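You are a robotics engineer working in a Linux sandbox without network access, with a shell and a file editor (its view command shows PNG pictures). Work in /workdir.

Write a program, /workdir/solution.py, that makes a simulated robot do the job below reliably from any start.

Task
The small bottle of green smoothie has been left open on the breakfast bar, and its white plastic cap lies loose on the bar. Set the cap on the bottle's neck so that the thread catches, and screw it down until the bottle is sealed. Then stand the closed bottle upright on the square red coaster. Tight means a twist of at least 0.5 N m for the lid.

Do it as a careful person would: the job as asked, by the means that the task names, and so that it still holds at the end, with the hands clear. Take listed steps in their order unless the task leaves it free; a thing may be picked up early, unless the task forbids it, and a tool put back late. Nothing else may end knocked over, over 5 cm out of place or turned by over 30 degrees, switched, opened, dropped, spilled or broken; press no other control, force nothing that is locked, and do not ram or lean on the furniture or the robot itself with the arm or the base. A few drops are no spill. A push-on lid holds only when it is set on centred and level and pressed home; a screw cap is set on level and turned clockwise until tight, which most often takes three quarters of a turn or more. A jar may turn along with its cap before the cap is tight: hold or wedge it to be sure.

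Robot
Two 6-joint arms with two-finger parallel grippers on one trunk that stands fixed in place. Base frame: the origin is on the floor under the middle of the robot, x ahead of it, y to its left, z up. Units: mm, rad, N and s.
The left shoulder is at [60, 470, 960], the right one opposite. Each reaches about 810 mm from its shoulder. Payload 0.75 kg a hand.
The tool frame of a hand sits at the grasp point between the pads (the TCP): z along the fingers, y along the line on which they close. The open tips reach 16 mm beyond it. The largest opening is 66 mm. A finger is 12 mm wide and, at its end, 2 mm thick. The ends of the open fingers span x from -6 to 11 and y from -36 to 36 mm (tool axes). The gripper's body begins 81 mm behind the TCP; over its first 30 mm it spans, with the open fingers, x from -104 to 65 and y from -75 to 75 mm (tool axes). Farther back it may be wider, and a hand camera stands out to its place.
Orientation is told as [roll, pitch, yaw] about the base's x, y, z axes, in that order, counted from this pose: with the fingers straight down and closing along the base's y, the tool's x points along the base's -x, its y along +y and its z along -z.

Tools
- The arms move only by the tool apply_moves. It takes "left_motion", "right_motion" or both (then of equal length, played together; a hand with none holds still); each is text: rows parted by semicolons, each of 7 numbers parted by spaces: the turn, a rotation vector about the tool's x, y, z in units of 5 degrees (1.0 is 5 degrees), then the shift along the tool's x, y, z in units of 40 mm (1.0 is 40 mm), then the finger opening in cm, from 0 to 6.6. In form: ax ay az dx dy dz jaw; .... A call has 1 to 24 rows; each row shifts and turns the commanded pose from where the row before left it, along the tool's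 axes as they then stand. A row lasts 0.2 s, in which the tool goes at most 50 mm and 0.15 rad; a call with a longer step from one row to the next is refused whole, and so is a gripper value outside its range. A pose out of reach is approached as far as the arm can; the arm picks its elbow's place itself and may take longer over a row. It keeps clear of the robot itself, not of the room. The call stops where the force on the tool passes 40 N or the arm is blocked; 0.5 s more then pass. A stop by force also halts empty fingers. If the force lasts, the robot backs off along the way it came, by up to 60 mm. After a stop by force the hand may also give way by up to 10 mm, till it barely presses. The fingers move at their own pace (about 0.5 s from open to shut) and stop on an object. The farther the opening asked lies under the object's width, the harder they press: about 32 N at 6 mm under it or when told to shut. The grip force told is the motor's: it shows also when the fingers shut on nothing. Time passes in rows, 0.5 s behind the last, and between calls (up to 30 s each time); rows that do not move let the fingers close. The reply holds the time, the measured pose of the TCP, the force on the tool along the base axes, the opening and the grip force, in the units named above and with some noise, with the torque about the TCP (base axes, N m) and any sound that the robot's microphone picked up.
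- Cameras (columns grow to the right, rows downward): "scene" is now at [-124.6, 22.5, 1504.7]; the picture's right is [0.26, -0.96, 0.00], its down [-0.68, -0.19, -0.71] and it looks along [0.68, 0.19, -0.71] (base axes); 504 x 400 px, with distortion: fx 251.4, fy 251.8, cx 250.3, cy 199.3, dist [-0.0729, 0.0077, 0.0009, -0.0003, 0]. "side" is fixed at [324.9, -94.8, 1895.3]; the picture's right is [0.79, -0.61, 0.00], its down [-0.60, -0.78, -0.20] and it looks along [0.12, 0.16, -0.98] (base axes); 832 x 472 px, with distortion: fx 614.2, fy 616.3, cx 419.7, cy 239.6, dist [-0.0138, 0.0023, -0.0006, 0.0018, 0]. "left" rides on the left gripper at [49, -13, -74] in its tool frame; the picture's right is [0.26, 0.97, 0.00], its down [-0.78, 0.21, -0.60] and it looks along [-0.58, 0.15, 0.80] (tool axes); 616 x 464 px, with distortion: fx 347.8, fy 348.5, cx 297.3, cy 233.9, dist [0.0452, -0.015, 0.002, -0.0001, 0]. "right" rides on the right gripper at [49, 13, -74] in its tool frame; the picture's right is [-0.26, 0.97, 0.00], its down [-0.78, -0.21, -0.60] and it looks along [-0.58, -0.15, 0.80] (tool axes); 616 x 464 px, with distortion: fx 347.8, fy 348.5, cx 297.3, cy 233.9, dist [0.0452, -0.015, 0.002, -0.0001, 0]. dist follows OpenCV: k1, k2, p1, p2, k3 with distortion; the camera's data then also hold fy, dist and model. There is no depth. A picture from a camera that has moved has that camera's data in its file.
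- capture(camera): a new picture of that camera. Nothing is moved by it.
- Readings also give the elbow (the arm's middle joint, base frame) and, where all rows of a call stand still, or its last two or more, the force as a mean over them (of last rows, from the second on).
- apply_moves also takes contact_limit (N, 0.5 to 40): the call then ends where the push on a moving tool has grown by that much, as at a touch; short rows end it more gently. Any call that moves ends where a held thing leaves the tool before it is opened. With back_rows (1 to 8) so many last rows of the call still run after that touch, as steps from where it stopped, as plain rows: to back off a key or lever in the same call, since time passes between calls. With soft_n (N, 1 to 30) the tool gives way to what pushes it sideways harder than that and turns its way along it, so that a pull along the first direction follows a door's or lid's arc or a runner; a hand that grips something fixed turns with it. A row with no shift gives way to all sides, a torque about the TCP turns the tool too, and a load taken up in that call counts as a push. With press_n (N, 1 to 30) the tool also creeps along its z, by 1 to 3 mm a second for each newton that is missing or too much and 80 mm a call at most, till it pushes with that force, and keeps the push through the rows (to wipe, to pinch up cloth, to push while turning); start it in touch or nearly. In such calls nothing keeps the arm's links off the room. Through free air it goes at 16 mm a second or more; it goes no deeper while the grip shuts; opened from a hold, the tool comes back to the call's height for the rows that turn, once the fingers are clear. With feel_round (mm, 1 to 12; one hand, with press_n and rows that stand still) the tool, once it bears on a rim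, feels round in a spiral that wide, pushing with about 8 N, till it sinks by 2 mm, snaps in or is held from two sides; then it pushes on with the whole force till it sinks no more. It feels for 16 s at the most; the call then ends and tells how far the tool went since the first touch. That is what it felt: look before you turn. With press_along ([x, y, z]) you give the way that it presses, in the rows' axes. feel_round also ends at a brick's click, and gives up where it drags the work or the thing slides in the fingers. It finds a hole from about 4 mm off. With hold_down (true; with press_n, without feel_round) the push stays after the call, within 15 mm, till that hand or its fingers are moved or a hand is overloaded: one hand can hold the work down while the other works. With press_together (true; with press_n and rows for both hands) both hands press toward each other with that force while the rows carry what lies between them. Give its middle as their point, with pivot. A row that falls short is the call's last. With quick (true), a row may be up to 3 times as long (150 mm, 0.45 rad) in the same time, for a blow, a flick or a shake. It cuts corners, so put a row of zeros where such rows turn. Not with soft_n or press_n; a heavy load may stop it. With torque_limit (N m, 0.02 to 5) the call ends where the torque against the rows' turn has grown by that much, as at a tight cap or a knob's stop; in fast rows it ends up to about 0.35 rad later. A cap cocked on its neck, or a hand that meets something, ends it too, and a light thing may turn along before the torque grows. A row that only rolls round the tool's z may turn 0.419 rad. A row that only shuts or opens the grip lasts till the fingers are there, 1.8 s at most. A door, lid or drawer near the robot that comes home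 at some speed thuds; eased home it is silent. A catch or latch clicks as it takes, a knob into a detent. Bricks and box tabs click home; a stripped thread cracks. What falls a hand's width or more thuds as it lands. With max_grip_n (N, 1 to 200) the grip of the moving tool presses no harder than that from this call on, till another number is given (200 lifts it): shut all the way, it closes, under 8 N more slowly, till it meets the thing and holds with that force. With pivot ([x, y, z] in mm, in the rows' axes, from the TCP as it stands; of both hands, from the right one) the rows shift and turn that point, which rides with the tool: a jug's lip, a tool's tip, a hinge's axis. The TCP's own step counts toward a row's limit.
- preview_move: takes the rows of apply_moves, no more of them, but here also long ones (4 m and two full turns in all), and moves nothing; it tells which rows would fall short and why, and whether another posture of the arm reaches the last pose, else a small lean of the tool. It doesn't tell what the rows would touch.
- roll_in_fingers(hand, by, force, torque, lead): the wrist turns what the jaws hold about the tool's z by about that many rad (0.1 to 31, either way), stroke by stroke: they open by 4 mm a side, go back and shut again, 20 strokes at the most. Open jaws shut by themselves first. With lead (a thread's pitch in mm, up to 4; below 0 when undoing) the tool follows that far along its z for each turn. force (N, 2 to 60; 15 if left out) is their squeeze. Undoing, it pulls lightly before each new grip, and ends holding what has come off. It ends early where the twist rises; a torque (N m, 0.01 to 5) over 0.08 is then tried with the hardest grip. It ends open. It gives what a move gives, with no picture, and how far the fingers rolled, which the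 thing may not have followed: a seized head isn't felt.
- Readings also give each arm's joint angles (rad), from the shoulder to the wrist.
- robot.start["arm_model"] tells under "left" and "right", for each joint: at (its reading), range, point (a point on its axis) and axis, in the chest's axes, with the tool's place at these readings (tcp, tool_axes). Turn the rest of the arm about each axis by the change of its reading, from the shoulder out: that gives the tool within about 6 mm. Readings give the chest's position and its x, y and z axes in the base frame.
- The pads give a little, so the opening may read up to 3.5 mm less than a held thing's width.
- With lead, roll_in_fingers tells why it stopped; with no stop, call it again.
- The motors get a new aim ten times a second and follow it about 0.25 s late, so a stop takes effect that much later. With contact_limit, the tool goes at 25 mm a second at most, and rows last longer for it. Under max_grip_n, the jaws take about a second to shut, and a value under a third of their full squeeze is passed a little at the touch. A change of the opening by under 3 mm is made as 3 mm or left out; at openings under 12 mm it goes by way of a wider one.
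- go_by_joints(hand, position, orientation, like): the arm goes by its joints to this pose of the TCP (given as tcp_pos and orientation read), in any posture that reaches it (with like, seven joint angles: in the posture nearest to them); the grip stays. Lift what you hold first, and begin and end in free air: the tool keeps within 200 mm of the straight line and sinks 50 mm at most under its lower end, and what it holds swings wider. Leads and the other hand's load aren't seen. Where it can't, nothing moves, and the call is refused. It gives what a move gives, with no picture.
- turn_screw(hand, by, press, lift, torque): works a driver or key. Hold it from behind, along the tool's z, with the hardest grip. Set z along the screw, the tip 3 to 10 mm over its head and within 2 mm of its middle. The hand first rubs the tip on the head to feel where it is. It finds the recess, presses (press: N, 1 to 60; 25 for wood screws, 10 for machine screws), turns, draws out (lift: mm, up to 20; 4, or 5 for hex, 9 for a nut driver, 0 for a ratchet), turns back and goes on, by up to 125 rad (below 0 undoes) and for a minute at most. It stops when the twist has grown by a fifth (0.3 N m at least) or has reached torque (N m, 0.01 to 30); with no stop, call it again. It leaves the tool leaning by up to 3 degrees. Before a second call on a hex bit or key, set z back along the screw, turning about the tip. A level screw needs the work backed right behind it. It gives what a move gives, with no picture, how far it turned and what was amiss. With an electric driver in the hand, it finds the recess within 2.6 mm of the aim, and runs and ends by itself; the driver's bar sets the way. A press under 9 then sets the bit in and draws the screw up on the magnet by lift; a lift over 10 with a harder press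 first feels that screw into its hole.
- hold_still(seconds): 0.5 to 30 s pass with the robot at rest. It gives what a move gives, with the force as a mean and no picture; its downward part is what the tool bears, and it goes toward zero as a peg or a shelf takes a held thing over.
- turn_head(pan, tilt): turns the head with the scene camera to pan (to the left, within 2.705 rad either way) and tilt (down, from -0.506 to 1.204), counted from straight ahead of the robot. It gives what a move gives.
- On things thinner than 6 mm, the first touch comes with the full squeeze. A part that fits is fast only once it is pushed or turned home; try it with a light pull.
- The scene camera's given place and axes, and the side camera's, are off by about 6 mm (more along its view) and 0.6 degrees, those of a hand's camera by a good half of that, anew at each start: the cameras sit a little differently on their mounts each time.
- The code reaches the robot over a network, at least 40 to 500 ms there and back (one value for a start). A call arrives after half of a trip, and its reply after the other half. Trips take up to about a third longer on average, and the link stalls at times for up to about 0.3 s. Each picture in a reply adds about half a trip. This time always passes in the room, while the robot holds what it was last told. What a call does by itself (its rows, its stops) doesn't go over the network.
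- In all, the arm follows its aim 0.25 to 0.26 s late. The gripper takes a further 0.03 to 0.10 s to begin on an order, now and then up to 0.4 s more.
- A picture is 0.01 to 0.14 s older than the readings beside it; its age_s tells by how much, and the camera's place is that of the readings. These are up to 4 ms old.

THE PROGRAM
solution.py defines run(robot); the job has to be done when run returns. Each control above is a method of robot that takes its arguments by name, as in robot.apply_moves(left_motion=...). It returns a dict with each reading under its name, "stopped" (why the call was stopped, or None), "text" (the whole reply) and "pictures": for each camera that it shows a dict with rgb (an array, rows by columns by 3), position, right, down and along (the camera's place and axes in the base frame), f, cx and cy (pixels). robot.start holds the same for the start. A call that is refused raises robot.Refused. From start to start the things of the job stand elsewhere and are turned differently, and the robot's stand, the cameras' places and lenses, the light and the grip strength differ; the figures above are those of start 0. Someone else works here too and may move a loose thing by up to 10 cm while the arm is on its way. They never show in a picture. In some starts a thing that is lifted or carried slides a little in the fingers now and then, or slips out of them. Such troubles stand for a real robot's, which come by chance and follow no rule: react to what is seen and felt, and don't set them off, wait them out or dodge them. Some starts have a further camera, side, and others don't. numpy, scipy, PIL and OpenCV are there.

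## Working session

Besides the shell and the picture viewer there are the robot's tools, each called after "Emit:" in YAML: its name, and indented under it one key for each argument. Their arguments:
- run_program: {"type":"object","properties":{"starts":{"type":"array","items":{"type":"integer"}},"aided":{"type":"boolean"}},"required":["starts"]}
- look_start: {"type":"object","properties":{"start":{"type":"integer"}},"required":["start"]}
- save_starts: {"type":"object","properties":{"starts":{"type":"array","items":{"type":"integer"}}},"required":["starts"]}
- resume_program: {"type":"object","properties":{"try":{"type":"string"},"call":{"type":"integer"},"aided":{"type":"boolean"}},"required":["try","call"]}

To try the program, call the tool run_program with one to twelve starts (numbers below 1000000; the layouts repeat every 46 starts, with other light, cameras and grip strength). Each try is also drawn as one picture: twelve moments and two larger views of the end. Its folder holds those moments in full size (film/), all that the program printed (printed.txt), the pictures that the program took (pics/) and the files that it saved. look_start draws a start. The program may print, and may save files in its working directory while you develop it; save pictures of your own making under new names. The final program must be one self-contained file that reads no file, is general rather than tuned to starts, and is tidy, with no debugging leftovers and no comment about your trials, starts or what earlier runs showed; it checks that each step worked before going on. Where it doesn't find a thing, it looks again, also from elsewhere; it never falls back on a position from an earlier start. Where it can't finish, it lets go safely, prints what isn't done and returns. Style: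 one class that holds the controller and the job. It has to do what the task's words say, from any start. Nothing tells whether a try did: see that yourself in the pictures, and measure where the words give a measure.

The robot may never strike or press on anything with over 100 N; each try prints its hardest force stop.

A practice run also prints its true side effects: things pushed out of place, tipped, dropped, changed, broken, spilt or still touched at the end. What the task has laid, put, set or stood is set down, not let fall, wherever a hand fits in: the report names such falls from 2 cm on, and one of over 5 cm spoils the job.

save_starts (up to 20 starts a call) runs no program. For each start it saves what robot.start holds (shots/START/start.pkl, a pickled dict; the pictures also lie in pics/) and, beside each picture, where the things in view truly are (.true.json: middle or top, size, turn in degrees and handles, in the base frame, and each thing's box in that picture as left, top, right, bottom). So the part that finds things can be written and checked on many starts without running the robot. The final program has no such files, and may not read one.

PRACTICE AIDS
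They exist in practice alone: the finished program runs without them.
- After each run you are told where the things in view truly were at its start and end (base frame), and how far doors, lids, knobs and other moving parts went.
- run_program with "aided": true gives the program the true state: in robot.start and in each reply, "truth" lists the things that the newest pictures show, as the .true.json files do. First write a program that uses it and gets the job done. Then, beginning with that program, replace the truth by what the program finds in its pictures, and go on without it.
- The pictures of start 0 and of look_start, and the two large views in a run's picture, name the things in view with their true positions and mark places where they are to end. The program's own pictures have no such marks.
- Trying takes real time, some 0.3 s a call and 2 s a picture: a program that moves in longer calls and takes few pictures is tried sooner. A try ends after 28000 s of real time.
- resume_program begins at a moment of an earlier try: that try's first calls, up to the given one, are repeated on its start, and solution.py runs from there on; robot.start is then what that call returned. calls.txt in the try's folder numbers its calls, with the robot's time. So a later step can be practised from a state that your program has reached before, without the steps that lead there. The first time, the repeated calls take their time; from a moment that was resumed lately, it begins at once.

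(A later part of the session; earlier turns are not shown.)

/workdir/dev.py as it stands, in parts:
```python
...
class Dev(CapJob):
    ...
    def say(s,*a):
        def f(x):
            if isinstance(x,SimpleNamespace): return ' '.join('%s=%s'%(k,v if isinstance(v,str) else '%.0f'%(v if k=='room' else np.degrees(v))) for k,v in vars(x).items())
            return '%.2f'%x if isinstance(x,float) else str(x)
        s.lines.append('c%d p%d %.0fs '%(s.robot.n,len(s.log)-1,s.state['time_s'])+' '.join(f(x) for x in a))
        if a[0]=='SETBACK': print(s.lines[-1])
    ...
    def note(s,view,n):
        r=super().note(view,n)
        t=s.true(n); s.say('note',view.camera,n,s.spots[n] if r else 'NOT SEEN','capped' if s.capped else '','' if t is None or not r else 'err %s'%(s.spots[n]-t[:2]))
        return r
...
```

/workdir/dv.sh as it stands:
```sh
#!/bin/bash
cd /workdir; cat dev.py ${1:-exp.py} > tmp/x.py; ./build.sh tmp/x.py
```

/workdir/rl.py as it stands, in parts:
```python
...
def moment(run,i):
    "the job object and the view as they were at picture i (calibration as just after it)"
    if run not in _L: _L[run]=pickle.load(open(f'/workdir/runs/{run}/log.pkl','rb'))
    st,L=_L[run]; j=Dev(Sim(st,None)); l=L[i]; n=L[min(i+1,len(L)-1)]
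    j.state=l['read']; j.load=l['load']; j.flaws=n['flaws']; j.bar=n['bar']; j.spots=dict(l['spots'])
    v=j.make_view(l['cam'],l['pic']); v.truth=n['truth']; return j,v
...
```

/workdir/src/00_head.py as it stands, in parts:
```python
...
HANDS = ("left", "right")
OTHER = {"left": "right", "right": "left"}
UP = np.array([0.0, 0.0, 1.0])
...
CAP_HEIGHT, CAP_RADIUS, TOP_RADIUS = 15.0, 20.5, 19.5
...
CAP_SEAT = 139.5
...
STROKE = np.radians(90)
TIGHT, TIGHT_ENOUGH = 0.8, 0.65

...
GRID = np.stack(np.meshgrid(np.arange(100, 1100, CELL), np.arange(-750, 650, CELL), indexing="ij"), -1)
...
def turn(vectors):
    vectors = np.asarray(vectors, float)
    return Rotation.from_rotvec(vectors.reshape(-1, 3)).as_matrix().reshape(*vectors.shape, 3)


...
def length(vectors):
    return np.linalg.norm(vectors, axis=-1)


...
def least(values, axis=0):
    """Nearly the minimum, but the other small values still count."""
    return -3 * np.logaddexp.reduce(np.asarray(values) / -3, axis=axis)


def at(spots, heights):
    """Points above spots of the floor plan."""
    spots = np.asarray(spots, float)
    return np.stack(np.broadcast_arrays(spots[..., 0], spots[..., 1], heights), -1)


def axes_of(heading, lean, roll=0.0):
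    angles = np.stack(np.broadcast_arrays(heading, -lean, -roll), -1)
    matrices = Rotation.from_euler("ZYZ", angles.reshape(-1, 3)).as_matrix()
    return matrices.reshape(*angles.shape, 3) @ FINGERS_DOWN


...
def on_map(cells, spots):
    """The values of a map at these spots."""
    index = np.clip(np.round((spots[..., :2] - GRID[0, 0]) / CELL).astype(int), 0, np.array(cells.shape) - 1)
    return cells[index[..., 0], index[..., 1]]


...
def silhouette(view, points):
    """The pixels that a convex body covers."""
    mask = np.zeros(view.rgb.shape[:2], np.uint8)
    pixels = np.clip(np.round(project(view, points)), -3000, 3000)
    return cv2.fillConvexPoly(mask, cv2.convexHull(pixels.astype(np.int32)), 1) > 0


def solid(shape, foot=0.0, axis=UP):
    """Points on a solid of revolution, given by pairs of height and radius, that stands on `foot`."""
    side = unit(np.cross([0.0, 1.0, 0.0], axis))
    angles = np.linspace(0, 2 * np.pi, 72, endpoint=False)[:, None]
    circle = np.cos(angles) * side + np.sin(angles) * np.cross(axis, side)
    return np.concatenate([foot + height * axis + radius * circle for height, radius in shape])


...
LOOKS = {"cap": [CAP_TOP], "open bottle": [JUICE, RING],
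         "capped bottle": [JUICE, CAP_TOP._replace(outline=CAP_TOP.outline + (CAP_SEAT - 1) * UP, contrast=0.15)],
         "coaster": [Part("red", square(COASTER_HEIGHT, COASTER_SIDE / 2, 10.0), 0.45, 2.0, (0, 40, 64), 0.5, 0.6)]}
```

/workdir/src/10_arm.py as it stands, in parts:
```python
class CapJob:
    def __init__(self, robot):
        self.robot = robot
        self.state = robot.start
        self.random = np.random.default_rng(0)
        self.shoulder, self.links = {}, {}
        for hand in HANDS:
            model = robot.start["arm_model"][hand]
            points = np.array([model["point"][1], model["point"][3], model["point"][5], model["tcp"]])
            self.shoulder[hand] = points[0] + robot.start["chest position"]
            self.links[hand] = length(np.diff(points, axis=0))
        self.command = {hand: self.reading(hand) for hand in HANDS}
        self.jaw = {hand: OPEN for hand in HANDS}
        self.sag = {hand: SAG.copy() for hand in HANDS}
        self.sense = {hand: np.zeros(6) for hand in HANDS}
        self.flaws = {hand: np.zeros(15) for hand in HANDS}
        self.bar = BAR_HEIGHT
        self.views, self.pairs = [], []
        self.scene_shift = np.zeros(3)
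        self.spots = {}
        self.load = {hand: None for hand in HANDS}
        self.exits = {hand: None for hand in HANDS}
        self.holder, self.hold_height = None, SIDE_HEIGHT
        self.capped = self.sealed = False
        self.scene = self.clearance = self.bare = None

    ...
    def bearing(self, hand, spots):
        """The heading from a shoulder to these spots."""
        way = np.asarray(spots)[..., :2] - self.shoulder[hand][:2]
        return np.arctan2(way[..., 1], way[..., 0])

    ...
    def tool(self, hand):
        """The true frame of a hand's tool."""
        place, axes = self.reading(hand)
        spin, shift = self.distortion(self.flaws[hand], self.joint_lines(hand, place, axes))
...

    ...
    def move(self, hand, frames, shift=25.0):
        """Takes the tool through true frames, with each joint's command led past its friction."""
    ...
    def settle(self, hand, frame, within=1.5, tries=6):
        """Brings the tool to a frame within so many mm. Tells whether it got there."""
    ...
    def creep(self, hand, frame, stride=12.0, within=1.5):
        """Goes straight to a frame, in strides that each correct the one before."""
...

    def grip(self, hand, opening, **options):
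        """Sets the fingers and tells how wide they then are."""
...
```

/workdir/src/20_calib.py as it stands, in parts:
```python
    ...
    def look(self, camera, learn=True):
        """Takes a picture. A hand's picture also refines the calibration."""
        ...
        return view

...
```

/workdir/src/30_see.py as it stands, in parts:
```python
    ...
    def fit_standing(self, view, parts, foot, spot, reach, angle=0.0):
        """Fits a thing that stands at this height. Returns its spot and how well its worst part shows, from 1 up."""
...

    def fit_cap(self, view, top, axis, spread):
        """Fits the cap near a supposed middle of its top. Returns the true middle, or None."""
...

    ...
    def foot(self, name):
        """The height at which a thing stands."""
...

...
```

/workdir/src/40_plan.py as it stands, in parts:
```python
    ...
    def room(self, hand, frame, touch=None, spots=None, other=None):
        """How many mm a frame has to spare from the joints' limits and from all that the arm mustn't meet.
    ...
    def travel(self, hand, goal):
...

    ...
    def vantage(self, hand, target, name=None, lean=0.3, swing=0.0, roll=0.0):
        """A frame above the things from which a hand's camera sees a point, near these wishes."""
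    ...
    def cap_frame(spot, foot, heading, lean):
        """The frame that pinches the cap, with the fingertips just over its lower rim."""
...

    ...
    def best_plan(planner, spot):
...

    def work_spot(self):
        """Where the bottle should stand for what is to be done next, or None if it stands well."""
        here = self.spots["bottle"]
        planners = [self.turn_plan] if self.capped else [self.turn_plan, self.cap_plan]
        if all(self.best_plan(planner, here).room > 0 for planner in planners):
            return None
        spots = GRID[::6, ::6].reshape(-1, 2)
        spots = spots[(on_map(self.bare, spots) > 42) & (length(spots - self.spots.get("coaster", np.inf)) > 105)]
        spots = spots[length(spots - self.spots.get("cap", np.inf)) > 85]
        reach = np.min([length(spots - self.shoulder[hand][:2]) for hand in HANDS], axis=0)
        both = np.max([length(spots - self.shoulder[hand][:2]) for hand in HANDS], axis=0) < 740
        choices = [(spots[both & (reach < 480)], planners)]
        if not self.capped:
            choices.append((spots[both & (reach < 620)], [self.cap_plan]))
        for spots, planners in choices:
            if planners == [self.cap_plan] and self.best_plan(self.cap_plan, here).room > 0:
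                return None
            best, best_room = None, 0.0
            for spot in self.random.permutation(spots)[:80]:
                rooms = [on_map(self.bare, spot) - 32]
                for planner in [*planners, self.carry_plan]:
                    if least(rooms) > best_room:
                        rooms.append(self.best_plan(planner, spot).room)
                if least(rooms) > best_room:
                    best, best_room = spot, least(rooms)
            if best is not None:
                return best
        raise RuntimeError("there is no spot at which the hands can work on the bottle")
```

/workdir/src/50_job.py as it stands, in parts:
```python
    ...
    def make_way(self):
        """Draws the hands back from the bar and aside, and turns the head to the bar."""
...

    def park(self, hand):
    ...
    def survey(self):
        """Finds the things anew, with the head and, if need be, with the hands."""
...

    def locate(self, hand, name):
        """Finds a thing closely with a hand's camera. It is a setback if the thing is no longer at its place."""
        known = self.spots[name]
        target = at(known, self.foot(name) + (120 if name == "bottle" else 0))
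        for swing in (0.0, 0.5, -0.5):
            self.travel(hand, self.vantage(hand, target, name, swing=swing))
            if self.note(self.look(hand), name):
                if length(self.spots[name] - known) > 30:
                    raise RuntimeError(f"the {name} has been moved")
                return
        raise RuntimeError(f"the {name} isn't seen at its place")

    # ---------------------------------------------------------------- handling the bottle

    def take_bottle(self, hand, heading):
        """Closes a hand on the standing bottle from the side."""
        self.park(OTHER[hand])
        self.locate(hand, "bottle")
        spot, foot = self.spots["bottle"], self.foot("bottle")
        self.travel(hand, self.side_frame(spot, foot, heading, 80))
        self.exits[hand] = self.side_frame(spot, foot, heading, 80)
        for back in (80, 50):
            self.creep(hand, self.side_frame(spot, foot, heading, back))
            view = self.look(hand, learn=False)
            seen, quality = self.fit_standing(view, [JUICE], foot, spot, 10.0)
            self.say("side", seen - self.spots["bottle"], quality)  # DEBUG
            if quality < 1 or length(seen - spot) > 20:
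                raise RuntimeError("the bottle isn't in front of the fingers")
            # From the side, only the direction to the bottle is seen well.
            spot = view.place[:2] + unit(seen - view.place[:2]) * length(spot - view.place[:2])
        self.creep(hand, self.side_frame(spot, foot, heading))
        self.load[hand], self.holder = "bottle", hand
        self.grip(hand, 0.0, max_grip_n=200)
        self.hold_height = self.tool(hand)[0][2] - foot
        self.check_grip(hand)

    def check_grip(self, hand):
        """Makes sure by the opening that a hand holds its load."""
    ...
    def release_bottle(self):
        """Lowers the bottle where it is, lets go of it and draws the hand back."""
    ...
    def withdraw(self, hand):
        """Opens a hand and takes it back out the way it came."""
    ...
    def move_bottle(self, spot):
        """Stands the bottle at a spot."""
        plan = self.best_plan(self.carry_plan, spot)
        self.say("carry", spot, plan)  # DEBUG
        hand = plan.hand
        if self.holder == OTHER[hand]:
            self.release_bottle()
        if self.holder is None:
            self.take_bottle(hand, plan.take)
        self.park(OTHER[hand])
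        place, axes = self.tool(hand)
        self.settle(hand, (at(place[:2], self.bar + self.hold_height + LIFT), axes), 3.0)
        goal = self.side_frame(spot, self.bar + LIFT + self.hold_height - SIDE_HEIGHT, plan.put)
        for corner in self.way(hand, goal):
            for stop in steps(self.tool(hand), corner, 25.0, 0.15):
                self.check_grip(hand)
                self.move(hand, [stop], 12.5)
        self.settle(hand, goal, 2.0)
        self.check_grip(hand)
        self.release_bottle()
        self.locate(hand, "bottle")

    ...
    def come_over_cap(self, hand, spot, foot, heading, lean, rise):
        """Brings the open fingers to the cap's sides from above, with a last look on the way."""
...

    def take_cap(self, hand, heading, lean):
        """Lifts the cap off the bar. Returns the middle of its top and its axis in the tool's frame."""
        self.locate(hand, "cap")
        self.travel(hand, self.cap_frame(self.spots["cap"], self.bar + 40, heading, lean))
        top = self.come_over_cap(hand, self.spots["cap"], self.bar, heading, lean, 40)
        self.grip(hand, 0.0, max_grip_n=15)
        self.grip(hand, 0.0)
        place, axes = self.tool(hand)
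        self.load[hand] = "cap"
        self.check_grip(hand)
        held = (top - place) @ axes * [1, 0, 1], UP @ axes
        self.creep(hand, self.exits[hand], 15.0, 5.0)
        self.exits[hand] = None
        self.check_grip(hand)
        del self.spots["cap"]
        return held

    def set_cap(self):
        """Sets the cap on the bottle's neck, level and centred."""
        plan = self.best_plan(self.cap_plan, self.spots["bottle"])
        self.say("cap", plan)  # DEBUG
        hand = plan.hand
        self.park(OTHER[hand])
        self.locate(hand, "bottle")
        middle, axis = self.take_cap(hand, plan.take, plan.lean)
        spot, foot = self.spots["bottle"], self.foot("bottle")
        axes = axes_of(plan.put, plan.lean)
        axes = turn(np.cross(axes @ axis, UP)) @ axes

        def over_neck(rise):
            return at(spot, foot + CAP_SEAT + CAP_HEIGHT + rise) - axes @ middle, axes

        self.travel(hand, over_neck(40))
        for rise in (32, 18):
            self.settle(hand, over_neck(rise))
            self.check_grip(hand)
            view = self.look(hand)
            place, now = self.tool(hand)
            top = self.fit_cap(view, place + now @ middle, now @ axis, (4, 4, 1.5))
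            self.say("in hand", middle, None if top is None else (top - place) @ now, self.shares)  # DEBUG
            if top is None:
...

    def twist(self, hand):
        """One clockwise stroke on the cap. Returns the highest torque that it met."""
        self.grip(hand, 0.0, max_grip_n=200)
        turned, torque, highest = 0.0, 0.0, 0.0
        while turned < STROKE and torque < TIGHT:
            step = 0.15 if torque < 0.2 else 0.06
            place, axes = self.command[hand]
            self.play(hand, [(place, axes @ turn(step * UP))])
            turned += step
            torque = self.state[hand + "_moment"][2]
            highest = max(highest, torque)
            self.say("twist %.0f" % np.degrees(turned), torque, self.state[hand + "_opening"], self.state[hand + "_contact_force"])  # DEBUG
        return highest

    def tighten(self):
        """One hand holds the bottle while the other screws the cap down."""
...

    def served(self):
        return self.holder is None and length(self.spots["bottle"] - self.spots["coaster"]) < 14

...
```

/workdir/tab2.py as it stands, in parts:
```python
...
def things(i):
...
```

```bash
cd /workdir; python3 - <<'EOF'
p='/workdir/src/00_head.py'; s=open(p).read()
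s=s.replace('0.45, 2.0, (0, 40, 64), 0.5, 0.6)]}','0.45, 2.0, (30, 42, 64), 0.5, 0.5)]}')
s=s.replace('TIGHT, TIGHT_ENOUGH = 0.8, 0.65','TIGHT, TIGHT_ENOUGH = 0.76, 0.65')
open(p,'w').write(s)
p='/workdir/src/10_arm.py'; s=open(p).read()
s=s.replace('self.capped = self.sealed = False','self.held_cap = None\n        self.capped = self.sealed = self.served = False')
open(p,'w').write(s)
p='/workdir/src/40_plan.py'; s=open(p).read()
s=s.replace('''        spots = GRID[::6, ::6].reshape(-1, 2)
        spots = spots[(on_map(self.bare, spots) > 42) & (length(spots - self.spots.get("coaster", np.inf)) > 105)]
        spots = spots[length(spots - self.spots.get("cap", np.inf)) > 85]
''','''        spots = self.free_spots("bottle")
''')
s=s.replace('''    def work_spot(self):''','''    def free_spots(self, name):
        """Spots of the bar at which a thing stands clear of the edges and of all else."""
        spots = GRID[::6, ::6].reshape(-1, 2)
        spots = spots[on_map(self.bare, spots) > 42]
        for other in self.spots.keys() - {name}:
            spots = spots[length(spots - self.spots[other]) > (105 if other == "coaster" else 85)]
        return spots

    def work_spot(self):''')
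open(p,'w').write(s)
p='/workdir/src/50_job.py'; s=open(p).read()
a=s.index('    def locate'); b=s.index('    # ---------------------------------------------------------------- handling the bottle')
s=s[:a]+'''    def locate(self, hand, name, *others):
        """Finds things closely in one picture of a hand's camera. It is a setback if the first has been moved."""
        known = self.spots[name]
        target = at(known, self.foot(name) + (120 if name == "bottle" and not others else 30))
        self.park(OTHER[hand])
        for swing in (0.0, 0.5, -0.5):
            self.travel(hand, self.vantage(hand, target, name, swing=swing))
            view = self.look(hand)
            if all(self.note(view, thing) for thing in (name, *others)):
                if length(self.spots[name] - known) > 30:
                    raise RuntimeError(f"the {name} has been moved")
                return
        raise RuntimeError(f"the {name} isn't seen at its place")

'''+s[b:]
s=s.replace('''        self.park(OTHER[hand])
        self.locate(hand, "bottle")''','''        self.locate(hand, "bottle")''')
s=s.replace('''        self.release_bottle()
        self.locate(hand, "bottle")
''','''        self.release_bottle()
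        return hand
''').replace('"""Stands the bottle at a spot."""','"""Stands the bottle at a spot. Returns the hand that did it."""')
a=s.index('    def take_cap'); b=s.index('    def twist')
s=s[:a]+'''    def take_cap(self, hand, heading, lean):
        """Lifts the cap off the bar and notes how it lies in the fingers."""
        self.locate(hand, "cap")
        self.travel(hand, self.cap_frame(self.spots["cap"], self.bar + 40, heading, lean))
        top = self.come_over_cap(hand, self.spots["cap"], self.bar, heading, lean, 40)
        self.grip(hand, 0.0, max_grip_n=15)
        self.grip(hand, 0.0)
        place, axes = self.tool(hand)
        self.load[hand] = "cap"
        self.held_cap = SimpleNamespace(top=(top - place) @ axes * [1, 0, 1], axis=UP @ axes, lean=lean)
        self.check_grip(hand)
        self.creep(hand, self.exits[hand], 15.0, 5.0)
        self.exits[hand] = None
        self.check_grip(hand)
        del self.spots["cap"]

    def cap_holding(self, spot, foot, heading):
        """The frame that holds the cap level, with its rim at a height over a spot."""
        axes = axes_of(heading, self.held_cap.lean)
        axes = turn(np.cross(axes @ self.held_cap.axis, UP)) @ axes
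        return at(spot, foot + CAP_HEIGHT) - axes @ self.held_cap.top, axes

    def lower_cap(self, hand, spot, foot, heading):
        """Lowers the cap from just over a spot until it rests, and lets go of it."""
        self.settle(hand, self.cap_holding(spot, foot + 13, heading), 1.0)
        self.exits[hand] = self.cap_holding(spot, foot + 40, heading)
        for rise in (9, 4, 0, -2):
            self.move(hand, [self.cap_holding(spot, foot + rise, heading)], 10.0)
            self.say("lower", rise, self.tool(hand)[0] - self.cap_holding(spot, foot + rise, heading)[0])  # DEBUG
        self.withdraw(hand)

    def lay_cap_down(self, hand):
        """Lays the held cap on a free spot of the bar."""
        spots = self.free_spots("cap")
        frames = self.cap_holding(spots, self.bar, self.bearing(hand, spots))
        spot = spots[np.argmax(least([self.room(hand, frames, "cap"), on_map(self.bare, spots) - 40]))]
        self.travel(hand, self.cap_holding(spot, self.bar + 40, self.bearing(hand, spot)))
        self.lower_cap(hand, spot, self.bar, self.bearing(hand, spot))
        self.spots["cap"] = spot

    def aim_at_neck(self, hand):
        """Looks at the held cap and at the neck under it, and notes where both are."""
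        self.check_grip(hand)
        view = self.look(hand)
        place, axes = self.tool(hand)
        top = self.fit_cap(view, place + axes @ self.held_cap.top, axes @ self.held_cap.axis, (4, 4, 1.5))
        self.say("in hand", self.held_cap.top, None if top is None else (top - place) @ axes, self.shares)  # DEBUG
        if top is None:
            raise RuntimeError("the cap doesn't lie level in the fingers")
        self.held_cap.top = (top - place) @ axes
        view.hidden |= silhouette(view, solid([(1, CAP_RADIUS + 1), (-CAP_HEIGHT - 1, CAP_RADIUS + 1)], top))
        spot, quality = self.fit_standing(view, LOOKS["open bottle"], self.foot("bottle"), self.spots["bottle"], 6.0)
        self.say("neck", spot - self.spots["bottle"], self.shares)  # DEBUG
        if quality < 0.8:
            raise RuntimeError("the neck isn't under the cap")
        self.spots["bottle"] = spot

    def set_cap(self):
        """Sets the cap on the bottle's neck, level and centred."""
        plan = self.best_plan(self.cap_plan, self.spots["bottle"])
        self.say("cap", plan)  # DEBUG
        hand, seat = plan.hand, self.foot("bottle") + CAP_SEAT
        self.locate(hand, "bottle")
        self.take_cap(hand, plan.take, plan.lean)
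        self.travel(hand, self.cap_holding(self.spots["bottle"], seat + 40, plan.put))
        for rise in (32, 18):
            self.settle(hand, self.cap_holding(self.spots["bottle"], seat + rise, plan.put))
            self.aim_at_neck(hand)
        self.lower_cap(hand, self.spots["bottle"], seat, plan.put)
        self.capped = True
        self.locate(hand, "bottle")
        if not self.capped:
            raise RuntimeError("the cap doesn't sit on the neck")

'''+s[b:]
a=s.index('    def served')
s=s[:a]+'''    def serve(self):
        """Stands the bottle on the coaster and looks whether it is there."""
        coaster = self.spots["coaster"]
        hand = min(HANDS, key=lambda hand: length(coaster - self.shoulder[hand][:2]))
        if length(self.spots["bottle"] - coaster) > 14:
            hand = self.move_bottle(coaster)
        self.locate(hand, "bottle", "coaster")
        self.sealed = self.capped
        self.served = self.sealed and length(self.spots["bottle"] - self.spots["coaster"]) <= 14

    def step(self):
        """Does the next part of the job."""
        for hand in HANDS:
            if self.load[hand] == "cap":
                self.lay_cap_down(hand)
        if self.sealed:
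            self.serve()
            return
        spot = self.work_spot()
        if spot is not None:
            self.move_bottle(spot)
        elif self.capped:
            self.tighten()
        else:
            self.set_cap()

    def let_go(self):
        """Draws the hands back from the things. Only a cap that is carried safely stays in its hand."""
        for hand in sorted(HANDS, key=lambda hand: hand == self.holder):
            if hand == self.holder:
                self.release_bottle()
            elif self.exits[hand] is not None or self.state[hand + "_opening"] < 30:
                self.withdraw(hand)

    def work(self):
        self.make_way()
        for _ in range(4):
            try:
                self.let_go()
                self.survey()
                for _ in range(7):
                    self.step()
                    if self.served:
                        for hand in HANDS:
                            self.park(hand)
                        return
            except RuntimeError as setback:
                self.say("SETBACK", setback)  # DEBUG
'''
open(p,'w').write(s)
EOF
cat > t12.py <<'EOF'
from rl import *
for i in (0,9,30,31,32,33):
    j,v=moment('017_start0',i); j.scene_shift=0; j.spots={'bottle':np.array([649.,86]),'coaster':np.array([651.,85])} if i>9 else {}
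    if i==31: v.place+=[13.1,-9.5,0]
    print(i,j.note(v,'coaster'),j.spots,j.tried)
EOF
python3 t12.py; ./dv.sh
```

```text
0 True {'coaster': array([638.65,  94.73])} [([np.float32(0.91531605)], 0, array([638.65,  94.73]), np.float64(2.2222222222222223)), ([np.float32(0.91791105)], 0, array([639.48,  95.32]), np.float64(1.6296296296296295)), ([np.float32(0.91791105)], 0, array([639.79,  95.05]), np.float64(2.2222222222222223))]
9 True {'coaster': array([637.88,  94.35])} [([np.float32(0.9354884)], 0, array([637.88,  94.35]), np.float64(2.2222222222222223)), ([np.float32(0.9354884)], 0, array([638.44,  95.95]), np.float64(1.5925925925925926)), ([np.float32(0.9354884)], 0, array([637.55,  94.95]), np.float64(2.2222222222222223))]
30 True {'bottle': array([649.,  86.]), 'coaster': array([656.27,  86.66])} [([np.float32(0.94280654)], 0, array([656.24,  86.82]), np.float64(2.1245421245421245)), ([np.float32(0.0)], 0, array([664.14,  88.63]), np.float64(0.642570281124498)), ([np.float32(0.0)], 0, array([656.27,  86.66]), np.float64(2.197802197802198))]
31 True {'bottle': array([649.,  86.]), 'coaster': array([651.14,  85.65])} [([np.float32(0.0)], 0, array([651.14,  85.65]), np.float64(2.2222222222222223)), ([np.float32(0.0)], 0, array([649.55,  89.84]), np.float64(1.4987080103359172)), ([np.float32(0.0)], 0, array([650.91,  84.85]), np.float64(2.2222222222222223))]
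32 True {'bottle': array([649.,  86.]), 'coaster': array([656.12,  87.95])} [([np.float32(0.0)], 0, array([656.12,  87.95]), np.float64(2.18694885361552)), ([np.float32(0.0)], 0, array([661.  ,  95.18]), np.float64(1.090146750524109)), ([np.float32(0.0)], 0, array([656.17,  88.08]), np.float64(2.2222222222222223))]
33 True {'bottle': array([649.,  86.]), 'coaster': array([654.73,  79.37])} [([np.float32(0.98271924)], 0, array([654.73,  79.37]), np.float64(1.822721598002497)), ([np.float32(0.76214415)], 0, array([648.23,  90.38]), np.float64(0.8585858585858586)), ([np.float32(0.98271924)], 0, array([654.63,  79.2 ]), np.float64(1.822721598002497))]
```

Emit:
run_program:
  starts: [1,2,3,4,5,6]
  aided: true

```text
start 1: the program ran to its end; ended at 266 s after 129 calls; force stops 0; side effects: none; picture: runs/018_start1/film.png
truly, at the start (base frame, mm): smoothie bottle middle [533.0, 102.0, 989.0], turned 106.0 degrees; coaster middle [564.0, 6.0, 918.0], turned 88.0 degrees; spray bottle trigger middle [402.0, -332.0, 1140.0], turned to -0.0 degrees (shut 0.0, open 20.0); spray bottle middle [370.0, -350.0, 1050.0], turned -150.0 degrees; lid middle [430.0, 160.0, 922.0], turned -180.0 degrees; dish brush middle [430.0, -600.0, 935.0], turned -100.0 degrees; disposer button middle [510.0, -290.0, 928.0], slid to -0.0 (shut 0.0, open 5.0); print button middle [455.0, -127.0, 951.0], slid to -0.0 (shut 0.0, open 2.0); date labeler middle [490.0, -153.0, 940.0], turned -180.0 degrees; filter faucet lever middle [645.0, -290.0, 955.0], turned to -0.0 degrees (shut 0.0, open 50.0)
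truly, at the end (base frame, mm): smoothie bottle middle [311.0, 127.0, 989.0], turned 113.0 degrees; coaster middle [564.0, 6.0, 918.0], turned 88.0 degrees; lid middle [309.0, 130.0, 1064.0], turned -132.0 degrees; print button middle [455.0, -127.0, 951.0], slid to -0.0 (shut 0.0, open 2.0); date labeler middle [490.0, -153.0, 940.0], turned -180.0 degrees; spray bottle trigger middle [402.0, -332.0, 1140.0], turned to -0.0 degrees (shut 0.0, open 20.0); spray bottle middle [370.0, -350.0, 1050.0], turned -150.0 degrees; disposer button middle [510.0, -290.0, 928.0], slid to -0.0 (shut 0.0, open 5.0)
truly, parts that move: spray bottle trigger turns from 0 (shut) to 20 (open) degrees: -0 at the start, -0 to -0 on the way, -0 at the end; disposer button slides from 0 (shut) to 5 (open) mm: -0 at the start, -0 to -0 on the way, -0 at the end; print button slides from 0 (shut) to 2 (open) mm: -0 at the start, -0 to -0 on the way, -0 at the end; filter faucet lever turns from 0 (shut) to 50 (open) degrees: -0 at the start, -0 to -0 on the way, -0 at the end; kitchen scale tare button slides from 0 (shut) to 2 (open) mm: -0 at the start, -0 to -0 on the way, -0 at the end
c105 p20 200s SETBACK the bottle isn't seen at its place
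c113 p24 221s SETBACK the bottle isn't seen at its place
c121 p28 243s SETBACK the bottle isn't seen at its place
c129 p32 266s SETBACK the bottle isn't seen at its place

start 2: the program ran to its end; ended at 569 s after 311 calls; force stops 0; side effects: none; picture: runs/018_start2/film.png
truly, at the start (base frame, mm): smoothie bottle middle [529.0, -86.0, 989.0], turned -158.0 degrees; coaster middle [596.0, 26.0, 918.0], turned -116.0 degrees; print button middle [455.0, -227.0, 951.0], slid to -0.0 (shut 0.0, open 2.0); spray bottle trigger middle [402.0, -432.0, 1140.0], turned to -0.0 degrees (shut 0.0, open 20.0); lid middle [430.0, 60.0, 922.0], turned 180.0 degrees; date labeler middle [490.0, -253.0, 940.0], turned 180.0 degrees; spray bottle middle [370.0, -450.0, 1050.0], turned -150.0 degrees; disposer button middle [510.0, -390.0, 928.0], slid to -0.0 (shut 0.0, open 5.0)
truly, at the end (base frame, mm): smoothie bottle middle [591.0, 31.0, 995.0], turned -168.0 degrees; coaster middle [596.0, 26.0, 918.0], turned -116.0 degrees; lid middle [591.0, 31.0, 1065.0], turned -96.0 degrees; spray bottle trigger middle [402.0, -432.0, 1140.0], turned to -0.0 degrees (shut 0.0, open 20.0); spray bottle middle [370.0, -450.0, 1050.0], turned -150.0 degrees; dish brush middle [430.0, -700.0, 935.0], turned -100.0 degrees; disposer button middle [510.0, -390.0, 928.0], slid to -0.0 (shut 0.0, open 5.0); print button middle [455.0, -227.0, 951.0], slid to -0.0 (shut 0.0, open 2.0); date labeler middle [490.0, -253.0, 940.0], turned 180.0 degrees
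truly, parts that move: print button slides from 0 (shut) to 2 (open) mm: -0 at the start, -0 to -0 on the way, -0 at the end; spray bottle trigger turns from 0 (shut) to 20 (open) degrees: -0 at the start, -0 to -0 on the way, -0 at the end; disposer button slides from 0 (shut) to 5 (open) mm: -0 at the start, -0 to -0 on the way, -0 at the end; filter faucet lever turns from 0 (shut) to 50 (open) degrees: -0 at the start, -0 to -0 on the way, -0 at the end; kitchen scale tare button slides from 0 (shut) to 2 (open) mm: -0 at the start, -0 to -0 on the way, -0 at the end
c221 p28 413s SETBACK the left hand finds no free way
c249 p32 464s SETBACK the left hand finds no free way
Traceback (most recent call last):
  File "solution.py", line 1288, in run
    try: j.work()
         ~~~~~~^^
  File "solution.py", line 1226, in work
    self.step()
    ~~~~~~~~~^^
  File "solution.py", line 1203, in step
    spot = self.work_spot()
  File "solution.py", line 898, in work_spot
    rooms.append(self.best_plan(planner, spot).room)
                 ~~~~~~~~~~~~~~^^^^^^^^^^^^^^^
  File "solution.py", line 868, in best_plan
    return max((planner(hand, spot) for hand in HANDS), key=lambda plan: plan.room)
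  File "solution.py", line 868, in <genexpr>
    return max((planner(hand, spot) for hand in HANDS), key=lambda plan: plan.room)
                ~~~~~~~^^^^^^^^^^^^
  File "solution.py", line 841, in cap_plan
    frames = [self.cap_frame(spots[name], foot + rise, HEADINGS, leans) for rise in (0, 40)]
                             ~~~~~^^^^^^
KeyError: 'cap'

start 3: the program ran to its end; ended at 331 s after 153 calls; force stops 0; side effects: smoothie bottle/cap is still touched; picture: runs/018_start3/film.png
truly, at the start (base frame, mm): smoothie bottle middle [555.0, -140.0, 989.0], turned 25.0 degrees; coaster middle [666.0, -84.0, 918.0], turned 147.0 degrees; print button middle [455.0, -327.0, 951.0], slid to -0.0 (shut 0.0, open 2.0); lid middle [430.0, -40.0, 922.0], turned 180.0 degrees; spray bottle trigger middle [402.0, -532.0, 1140.0], turned to -0.0 degrees (shut 0.0, open 20.0); date labeler middle [490.0, -353.0, 940.0], turned 180.0 degrees; spray bottle middle [370.0, -550.0, 1050.0], turned -150.0 degrees; disposer button middle [510.0, -490.0, 928.0], slid to -0.0 (shut 0.0, open 5.0)
truly, at the end (base frame, mm): smoothie bottle middle [555.0, -140.0, 989.0], turned 25.0 degrees; coaster middle [666.0, -84.0, 918.0], turned 147.0 degrees; lid middle [555.0, -141.0, 1096.0], turned 172.0 degrees; print button middle [455.0, -327.0, 951.0], slid to -0.0 (shut 0.0, open 2.0); date labeler middle [490.0, -353.0, 940.0], turned 180.0 degrees; kitchen scale tare button middle [795.0, -214.0, 934.0], slid to -0.0 (shut 0.0, open 2.0); kitchen scale middle [850.0, -300.0, 924.0], turned 180.0 degrees; filter faucet lever middle [645.0, -490.0, 955.0], turned to -0.0 degrees (shut 0.0, open 50.0); disposer button middle [510.0, -490.0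, 928.0], slid to -0.0 (shut 0.0, open 5.0); spray bottle trigger middle [402.0, -532.0, 1140.0], turned to -0.0 degrees (shut 0.0, open 20.0)
truly, parts that move: print button slides from 0 (shut) to 2 (open) mm: -0 at the start, -0 to -0 on the way, -0 at the end; spray bottle trigger turns from 0 (shut) to 20 (open) degrees: -0 at the start, -0 to -0 on the way, -0 at the end; disposer button slides from 0 (shut) to 5 (open) mm: -0 at the start, -0 to -0 on the way, -0 at the end; filter faucet lever turns from 0 (shut) to 50 (open) degrees: -0 at the start, -0 to -0 on the way, -0 at the end; kitchen scale tare button slides from 0 (shut) to 2 (open) mm: -0 at the start, -0 to -0 on the way, -0 at the end
c42 p13 99s SETBACK the neck isn't under the cap
c80 p18 179s SETBACK the neck isn't under the cap
c115 p23 253s SETBACK the neck isn't under the cap
c153 p28 330s SETBACK the neck isn't under the cap

start 4: the program ran to its end; ended at 451 s after 266 calls; force stops 3, the hardest at 40 N; side effects: none; picture: runs/018_start4/film.png
truly, at the start (base frame, mm): smoothie bottle middle [464.0, -26.0, 989.0], turned -39.0 degrees; coaster middle [671.0, 109.0, 918.0], turned 112.0 degrees; spray bottle trigger middle [452.0, -382.0, 1140.0], turned to -0.0 degrees (shut 0.0, open 20.0); spray bottle middle [420.0, -400.0, 1050.0], turned -150.0 degrees; lid middle [480.0, 110.0, 922.0], turned -180.0 degrees; dish brush middle [480.0, -650.0, 935.0], turned -100.0 degrees; disposer button middle [560.0, -340.0, 928.0], slid to -0.0 (shut 0.0, open 5.0); date labeler middle [540.0, -203.0, 940.0], turned -180.0 degrees; print button middle [505.0, -177.0, 951.0], slid to -0.0 (shut 0.0, open 2.0)
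truly, at the end (base frame, mm): smoothie bottle middle [675.0, 110.0, 995.0], turned -32.0 degrees; coaster middle [671.0, 109.0, 918.0], turned 112.0 degrees; spray bottle trigger middle [452.0, -382.0, 1140.0], turned to -0.0 degrees (shut 0.0, open 20.0); spray bottle middle [420.0, -400.0, 1050.0], turned -150.0 degrees; dish brush middle [480.0, -650.0, 935.0], turned -100.0 degrees
truly, parts that move: spray bottle trigger turns from 0 (shut) to 20 (open) degrees: -0 at the start, -0 to -0 on the way, -0 at the end; disposer button slides from 0 (shut) to 5 (open) mm: -0 at the start, -0 to -0 on the way, -0 at the end; print button slides from 0 (shut) to 2 (open) mm: -0 at the start, -0 to -0 on the way, -0 at the end; filter faucet lever turns from 0 (shut) to 50 (open) degrees: -0 at the start, -0 to -0 on the way, -0 at the end; kitchen scale tare button slides from 0 (shut) to 2 (open) mm: -0 at the start, -0 to -0 on the way, -0 at the end
c57 p12 109s SETBACK the left hand was stopped: stopped in row 5 (left hand): the force on the tool passed its limit at 40 N (the readings are from after the stop); the commanded pose is now the measured one
c59 p12 112s SETBACK the left hand was stopped: stopped in row 5 (left hand): the force on the tool passed its limit at 40 N (the readings are from after the stop); the commanded pose is now the measured one
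c60 p12 113s SETBACK the left hand was stopped: stopped in row 4 (left hand): the force on the tool passed its limit at 40 N (the readings are from after the stop); the commanded pose is now the measured one

start 5: the program ran to its end; ended at 410 s after 221 calls; force stops 0; side effects: none; picture: runs/018_start5/film.png
truly, at the start (base frame, mm): smoothie bottle middle [467.0, 99.0, 989.0], turned -20.0 degrees; coaster middle [611.0, 199.0, 918.0], turned -152.0 degrees; spray bottle trigger middle [452.0, -282.0, 1140.0], turned to -0.0 degrees (shut 0.0, open 20.0); spray bottle middle [420.0, -300.0, 1050.0], turned -150.0 degrees; dish brush middle [480.0, -550.0, 935.0], turned -100.0 degrees; lid middle [480.0, 210.0, 922.0], turned -180.0 degrees; disposer button middle [560.0, -240.0, 928.0], slid to -0.0 (shut 0.0, open 5.0)
truly, at the end (base frame, mm): smoothie bottle middle [609.0, 204.0, 995.0], turned -26.0 degrees; coaster middle [611.0, 199.0, 918.0], turned -153.0 degrees; dish brush middle [480.0, -550.0, 935.0], turned -100.0 degrees; spray bottle middle [420.0, -300.0, 1050.0], turned -150.0 degrees; spray bottle trigger middle [452.0, -282.0, 1140.0], turned to -0.0 degrees (shut 0.0, open 20.0)
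truly, parts that move: spray bottle trigger turns from 0 (shut) to 20 (open) degrees: -0 at the start, -0 to -0 on the way, -0 at the end; disposer button slides from 0 (shut) to 5 (open) mm: -0 at the start, -0 to -0 on the way, -0 at the end; print button slides from 0 (shut) to 2 (open) mm: -0 at the start, -0 to -0 on the way, -0 at the end; filter faucet lever turns from 0 (shut) to 50 (open) degrees: -0 at the start, -0 to -0 on the way, -0 at the end; kitchen scale tare button slides from 0 (shut) to 2 (open) mm: -0 at the start, -0 to -0 on the way, -0 at the end

start 6: the program ran to its end; ended at 371 s after 205 calls; force stops 0; side effects: smoothie bottle/cap is still touched; picture: runs/018_start6/film.png
truly, at the start (base frame, mm): smoothie bottle middle [520.0, -80.0, 989.0], turned 54.0 degrees; coaster middle [691.0, -72.0, 918.0], turned 174.0 degrees; print button middle [555.0, -227.0, 951.0], slid to -0.0 (shut 0.0, open 2.0); spray bottle trigger middle [502.0, -432.0, 1140.0], turned to -0.0 degrees (shut 0.0, open 20.0); lid middle [530.0, 60.0, 922.0], turned 180.0 degrees; spray bottle middle [470.0, -450.0, 1050.0], turned -150.0 degrees; date labeler middle [590.0, -253.0, 940.0], turned 180.0 degrees
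truly, at the end (base frame, mm): smoothie bottle middle [404.0, -176.0, 989.0], turned 54.0 degrees; coaster middle [691.0, -72.0, 918.0], turned 174.0 degrees; lid middle [402.0, -178.0, 1094.0], turned -159.0 degrees; print button middle [555.0, -227.0, 951.0], slid to -0.0 (shut 0.0, open 2.0); date labeler middle [590.0, -253.0, 940.0], turned 180.0 degrees; spray bottle trigger middle [502.0, -432.0, 1140.0], turned to -0.0 degrees (shut 0.0, open 20.0); spray bottle middle [470.0, -450.0, 1050.0], turned -150.0 degrees; disposer button middle [610.0, -390.0, 928.0], slid to -0.0 (shut 0.0, open 5.0)
truly, parts that move: print button slides from 0 (shut) to 2 (open) mm: -0 at the start, -0 to -0 on the way, -0 at the end; spray bottle trigger turns from 0 (shut) to 20 (open) degrees: -0 at the start, -0 to -0 on the way, -0 at the end; disposer button slides from 0 (shut) to 5 (open) mm: -0 at the start, -0 to -0 on the way, -0 at the end; filter faucet lever turns from 0 (shut) to 50 (open) degrees: -0 at the start, -0 to -0 on the way, -0 at the end; kitchen scale tare button slides from 0 (shut) to 2 (open) mm: -0 at the start, -0 to -0 on the way, -0 at the end
c84 p16 149s SETBACK the neck isn't under the cap
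c122 p21 221s SETBACK the neck isn't under the cap
c167 p26 301s SETBACK the neck isn't under the cap
c205 p31 371s SETBACK the neck isn't under the cap
```

```bash
cd /workdir; for n in 1 2 4 5; do echo == $n; grep -E "map shift|cap room|over cap|in hand|neck|lower|note (left|right)" runs/018_start$n/say.txt | sed -n '1,/lower -2/p' | cut -c1-130; grep -A3 "lower -2" runs/018_start$n/say.txt | head -0; grep -A6 "lower -2" runs/018_start$n/say.txt | grep note; done; for n in 3 6; do echo == $n;  grep -E "cap room|over cap|in hand|neck|note (left|right)" runs/018_start$n/say.txt | head -9| cut -c1-130; done
```

```text
== 1
c4 p0 8s map shift [0. 0. 0.] bar 915.0
c23 p9 49s map shift [ 6.93 -6.39  0.  ] bar 914.4
c25 p10 68s note left bottle [531.25  96.54]  err [-1.75 -5.46]
c65 p12 131s cap room=23 hand=left lean=20 take=-105 put=-53
c67 p13 135s note left bottle [308.17 124.22]  err [-2.83 -2.78]
c69 p14 139s note left cap [425.61 156.67]  err [-4.39 -3.33]
c73 p15 146s over cap [ 1.34 -1.83 -2.4 ] [0.72 1.  ]
c85 p16 168s in hand [-1.03 -0.    5.91] [-1.86  0.45 10.63] [0.51 0.99]
c85 p16 168s neck [-0.02 -0.27] [0.86 0.94]
c87 p17 171s in hand [-1.86  0.45 10.63] [-1.47  0.27 10.38] [0.49 0.92]
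c87 p17 171s neck [0.21 0.04] [0.92 0.91]
c91 p17 177s lower 9 [-0.96  0.66  0.77]
c92 p17 178s lower 4 [ 2.58 -0.33  3.29]
c93 p17 180s lower 0 [ 1.27 -0.61  5.37]
c94 p17 181s lower -2 [-0.72 -0.87  1.46]
c101 p18 190s note left bottle NOT SEEN capped 
c103 p19 195s note left bottle NOT SEEN capped 
== 2
c4 p0 8s map shift [0. 0. 0.] bar 915.0
c23 p9 51s map shift [7.87 5.61 0.  ] bar 917.8
c25 p10 66s note left bottle [527.91 -84.06]  err [-1.09  1.94]
c67 p12 134s cap room=17 hand=left lean=15 take=-60 put=-53
c69 p13 138s note left bottle [312.28 121.48]  err [0.28 1.48]
c71 p14 142s note left cap [429.3   61.04]  err [-0.7   1.04]
c74 p15 149s over cap [ 1.09 -1.09 -2.34] [1.   0.95]
c87 p16 171s in hand [-0.83 -0.    4.32] [-0.92  0.61  4.32] [0.46 0.87]
c87 p16 171s neck [-0.04 -0.15] [0.85 0.75]
c89 p17 174s in hand [-0.92  0.61  4.32] [-0.98  0.17  4.29] [0.52 0.89]
c89 p17 174s neck [-0.2  -0.27] [0.91 0.75]
c92 p17 180s lower 9 [-0.16  0.32 -0.33]
c93 p17 181s lower 4 [-0.47 -0.38  3.17]
c94 p17 182s lower 0 [ 0.62 -0.29  4.58]
c95 p17 184s lower -2 [0.82 0.01 5.58]
c101 p18 193s note left bottle [312.28 120.76] capped err [0.28 0.76]
== 4
c4 p0 8s map shift [0. 0. 0.] bar 915.0
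c23 p9 48s map shift [-3.4  -0.89  0.  ] bar 912.8
c25 p10 64s note left bottle [474.11 -26.81]  err [10.11 -0.81]
c72 p13 132s map shift [-3.4  -0.89  0.  ] bar 914.7
c72 p13 132s cap room=18 hand=left lean=15 take=-60 put=-45
c74 p14 139s note left bottle [370.68 168.16]  err [ 9.68 -1.84]
c76 p15 142s note left cap [490.78 109.26]  err [10.78 -0.74]
c80 p16 151s over cap [ 1.04  0.08 -1.32] [0.93 1.  ]
c92 p17 171s in hand [-0.99 -0.    5.03] [-2.69  0.83  5.14] [0.42 0.75]
c92 p17 171s neck [0.26 0.37] [0.78 0.78]
c95 p18 175s in hand [-2.69  0.83  5.14] [-2.61  0.93  4.64] [0.41 0.8 ]
c95 p18 175s neck [-0.3  -0.25] [0.85 0.84]
c98 p18 180s lower 9 [-0.98 -0.83  0.3 ]
c99 p18 181s lower 4 [-0.45  0.7   3.38]
c100 p18 182s lower 0 [ 1.38 -0.43  6.23]
c101 p18 183s lower -2 [0.58 0.83 5.34]
c109 p19 193s note left bottle [371.18 167.21] capped err [10.18 -2.79]
== 5
c4 p0 7s map shift [0. 0. 0.] bar 915.0
c23 p9 48s map shift [-7.82 -0.22  0.  ] bar 914.5
c25 p10 64s note left bottle [468.41  97.36]  err [ 1.41 -1.64]
c56 p12 114s cap room=22 hand=left lean=20 take=-105 put=-45
c58 p13 118s note left bottle [370.66 166.18]  err [ 2.66 -0.82]
c60 p14 122s note left cap [482.05 207.82]  err [ 2.05 -2.18]
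c63 p15 128s over cap [ 0.87 -0.83 -2.39] [0.97 1.  ]
c75 p16 150s in hand [-0.85  0.    6.41] [-1.3   0.17  6.18] [0.96 0.99]
c75 p16 150s neck [-0.37  0.14] [0.82 0.72]
c77 p17 154s in hand [-1.3   0.17  6.18] [-1.45  0.58  6.17] [0.94 0.99]
c77 p17 154s neck [0.06 0.31] [0.88 0.85]
c79 p17 158s lower 9 [0.77 1.3  0.58]
c80 p17 159s lower 4 [ 0.59 -0.36  2.54]
c81 p17 160s lower 0 [ 0.31 -0.43  0.85]
c82 p17 162s lower -2 [ 0.51 -0.12  2.34]
c88 p18 171s note left bottle [371.7  165.98] capped err [ 3.7  -1.02]
== 3
c23 p9 53s cap room=14 hand=right lean=40 take=75 put=30
c25 p10 66s note right bottle [ 558.56 -140.57]  err [ 3.56 -0.57]
c27 p11 71s note right cap [433.49 -41.17]  err [ 3.49 -1.17]
c30 p12 76s over cap [ 0.88  1.04 -1.46] [0.82 1.  ]
c42 p13 99s in hand [-1.06 -0.    6.55] [-4.31 -2.27  9.25] [0.94 0.51]
c42 p13 99s neck [-0.55  0.27] [0.03 0.79]
c42 p13 99s SETBACK the neck isn't under the cap
c59 p14 138s cap room=20 hand=right lean=45 take=30 put=30
c61 p15 143s note right bottle [ 559.14 -140.08]  err [ 4.14 -0.08]
== 6
c25 p10 58s note right bottle [517.73 -84.88]  err [-2.27 -4.88]
c60 p12 109s cap room=4 hand=right lean=50 take=38 put=30
c62 p13 113s note right bottle [ 400.41 -180.08]  err [-3.59 -4.08]
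c64 p14 117s note right cap [528.29  54.07]  err [-1.71 -5.93]
c71 p15 127s over cap [ 2.41  1.32 -1.95] [0.92 0.93]
c84 p16 149s in hand [-1.79 -0.    6.37] [ 2.26  6.42 -2.92] [0.87 0.55]
c84 p16 149s neck [ 0.87 -0.66] [0.   0.85]
c84 p16 149s SETBACK the neck isn't under the cap
c102 p17 184s cap room=14 hand=right lean=50 take=45 put=30
```

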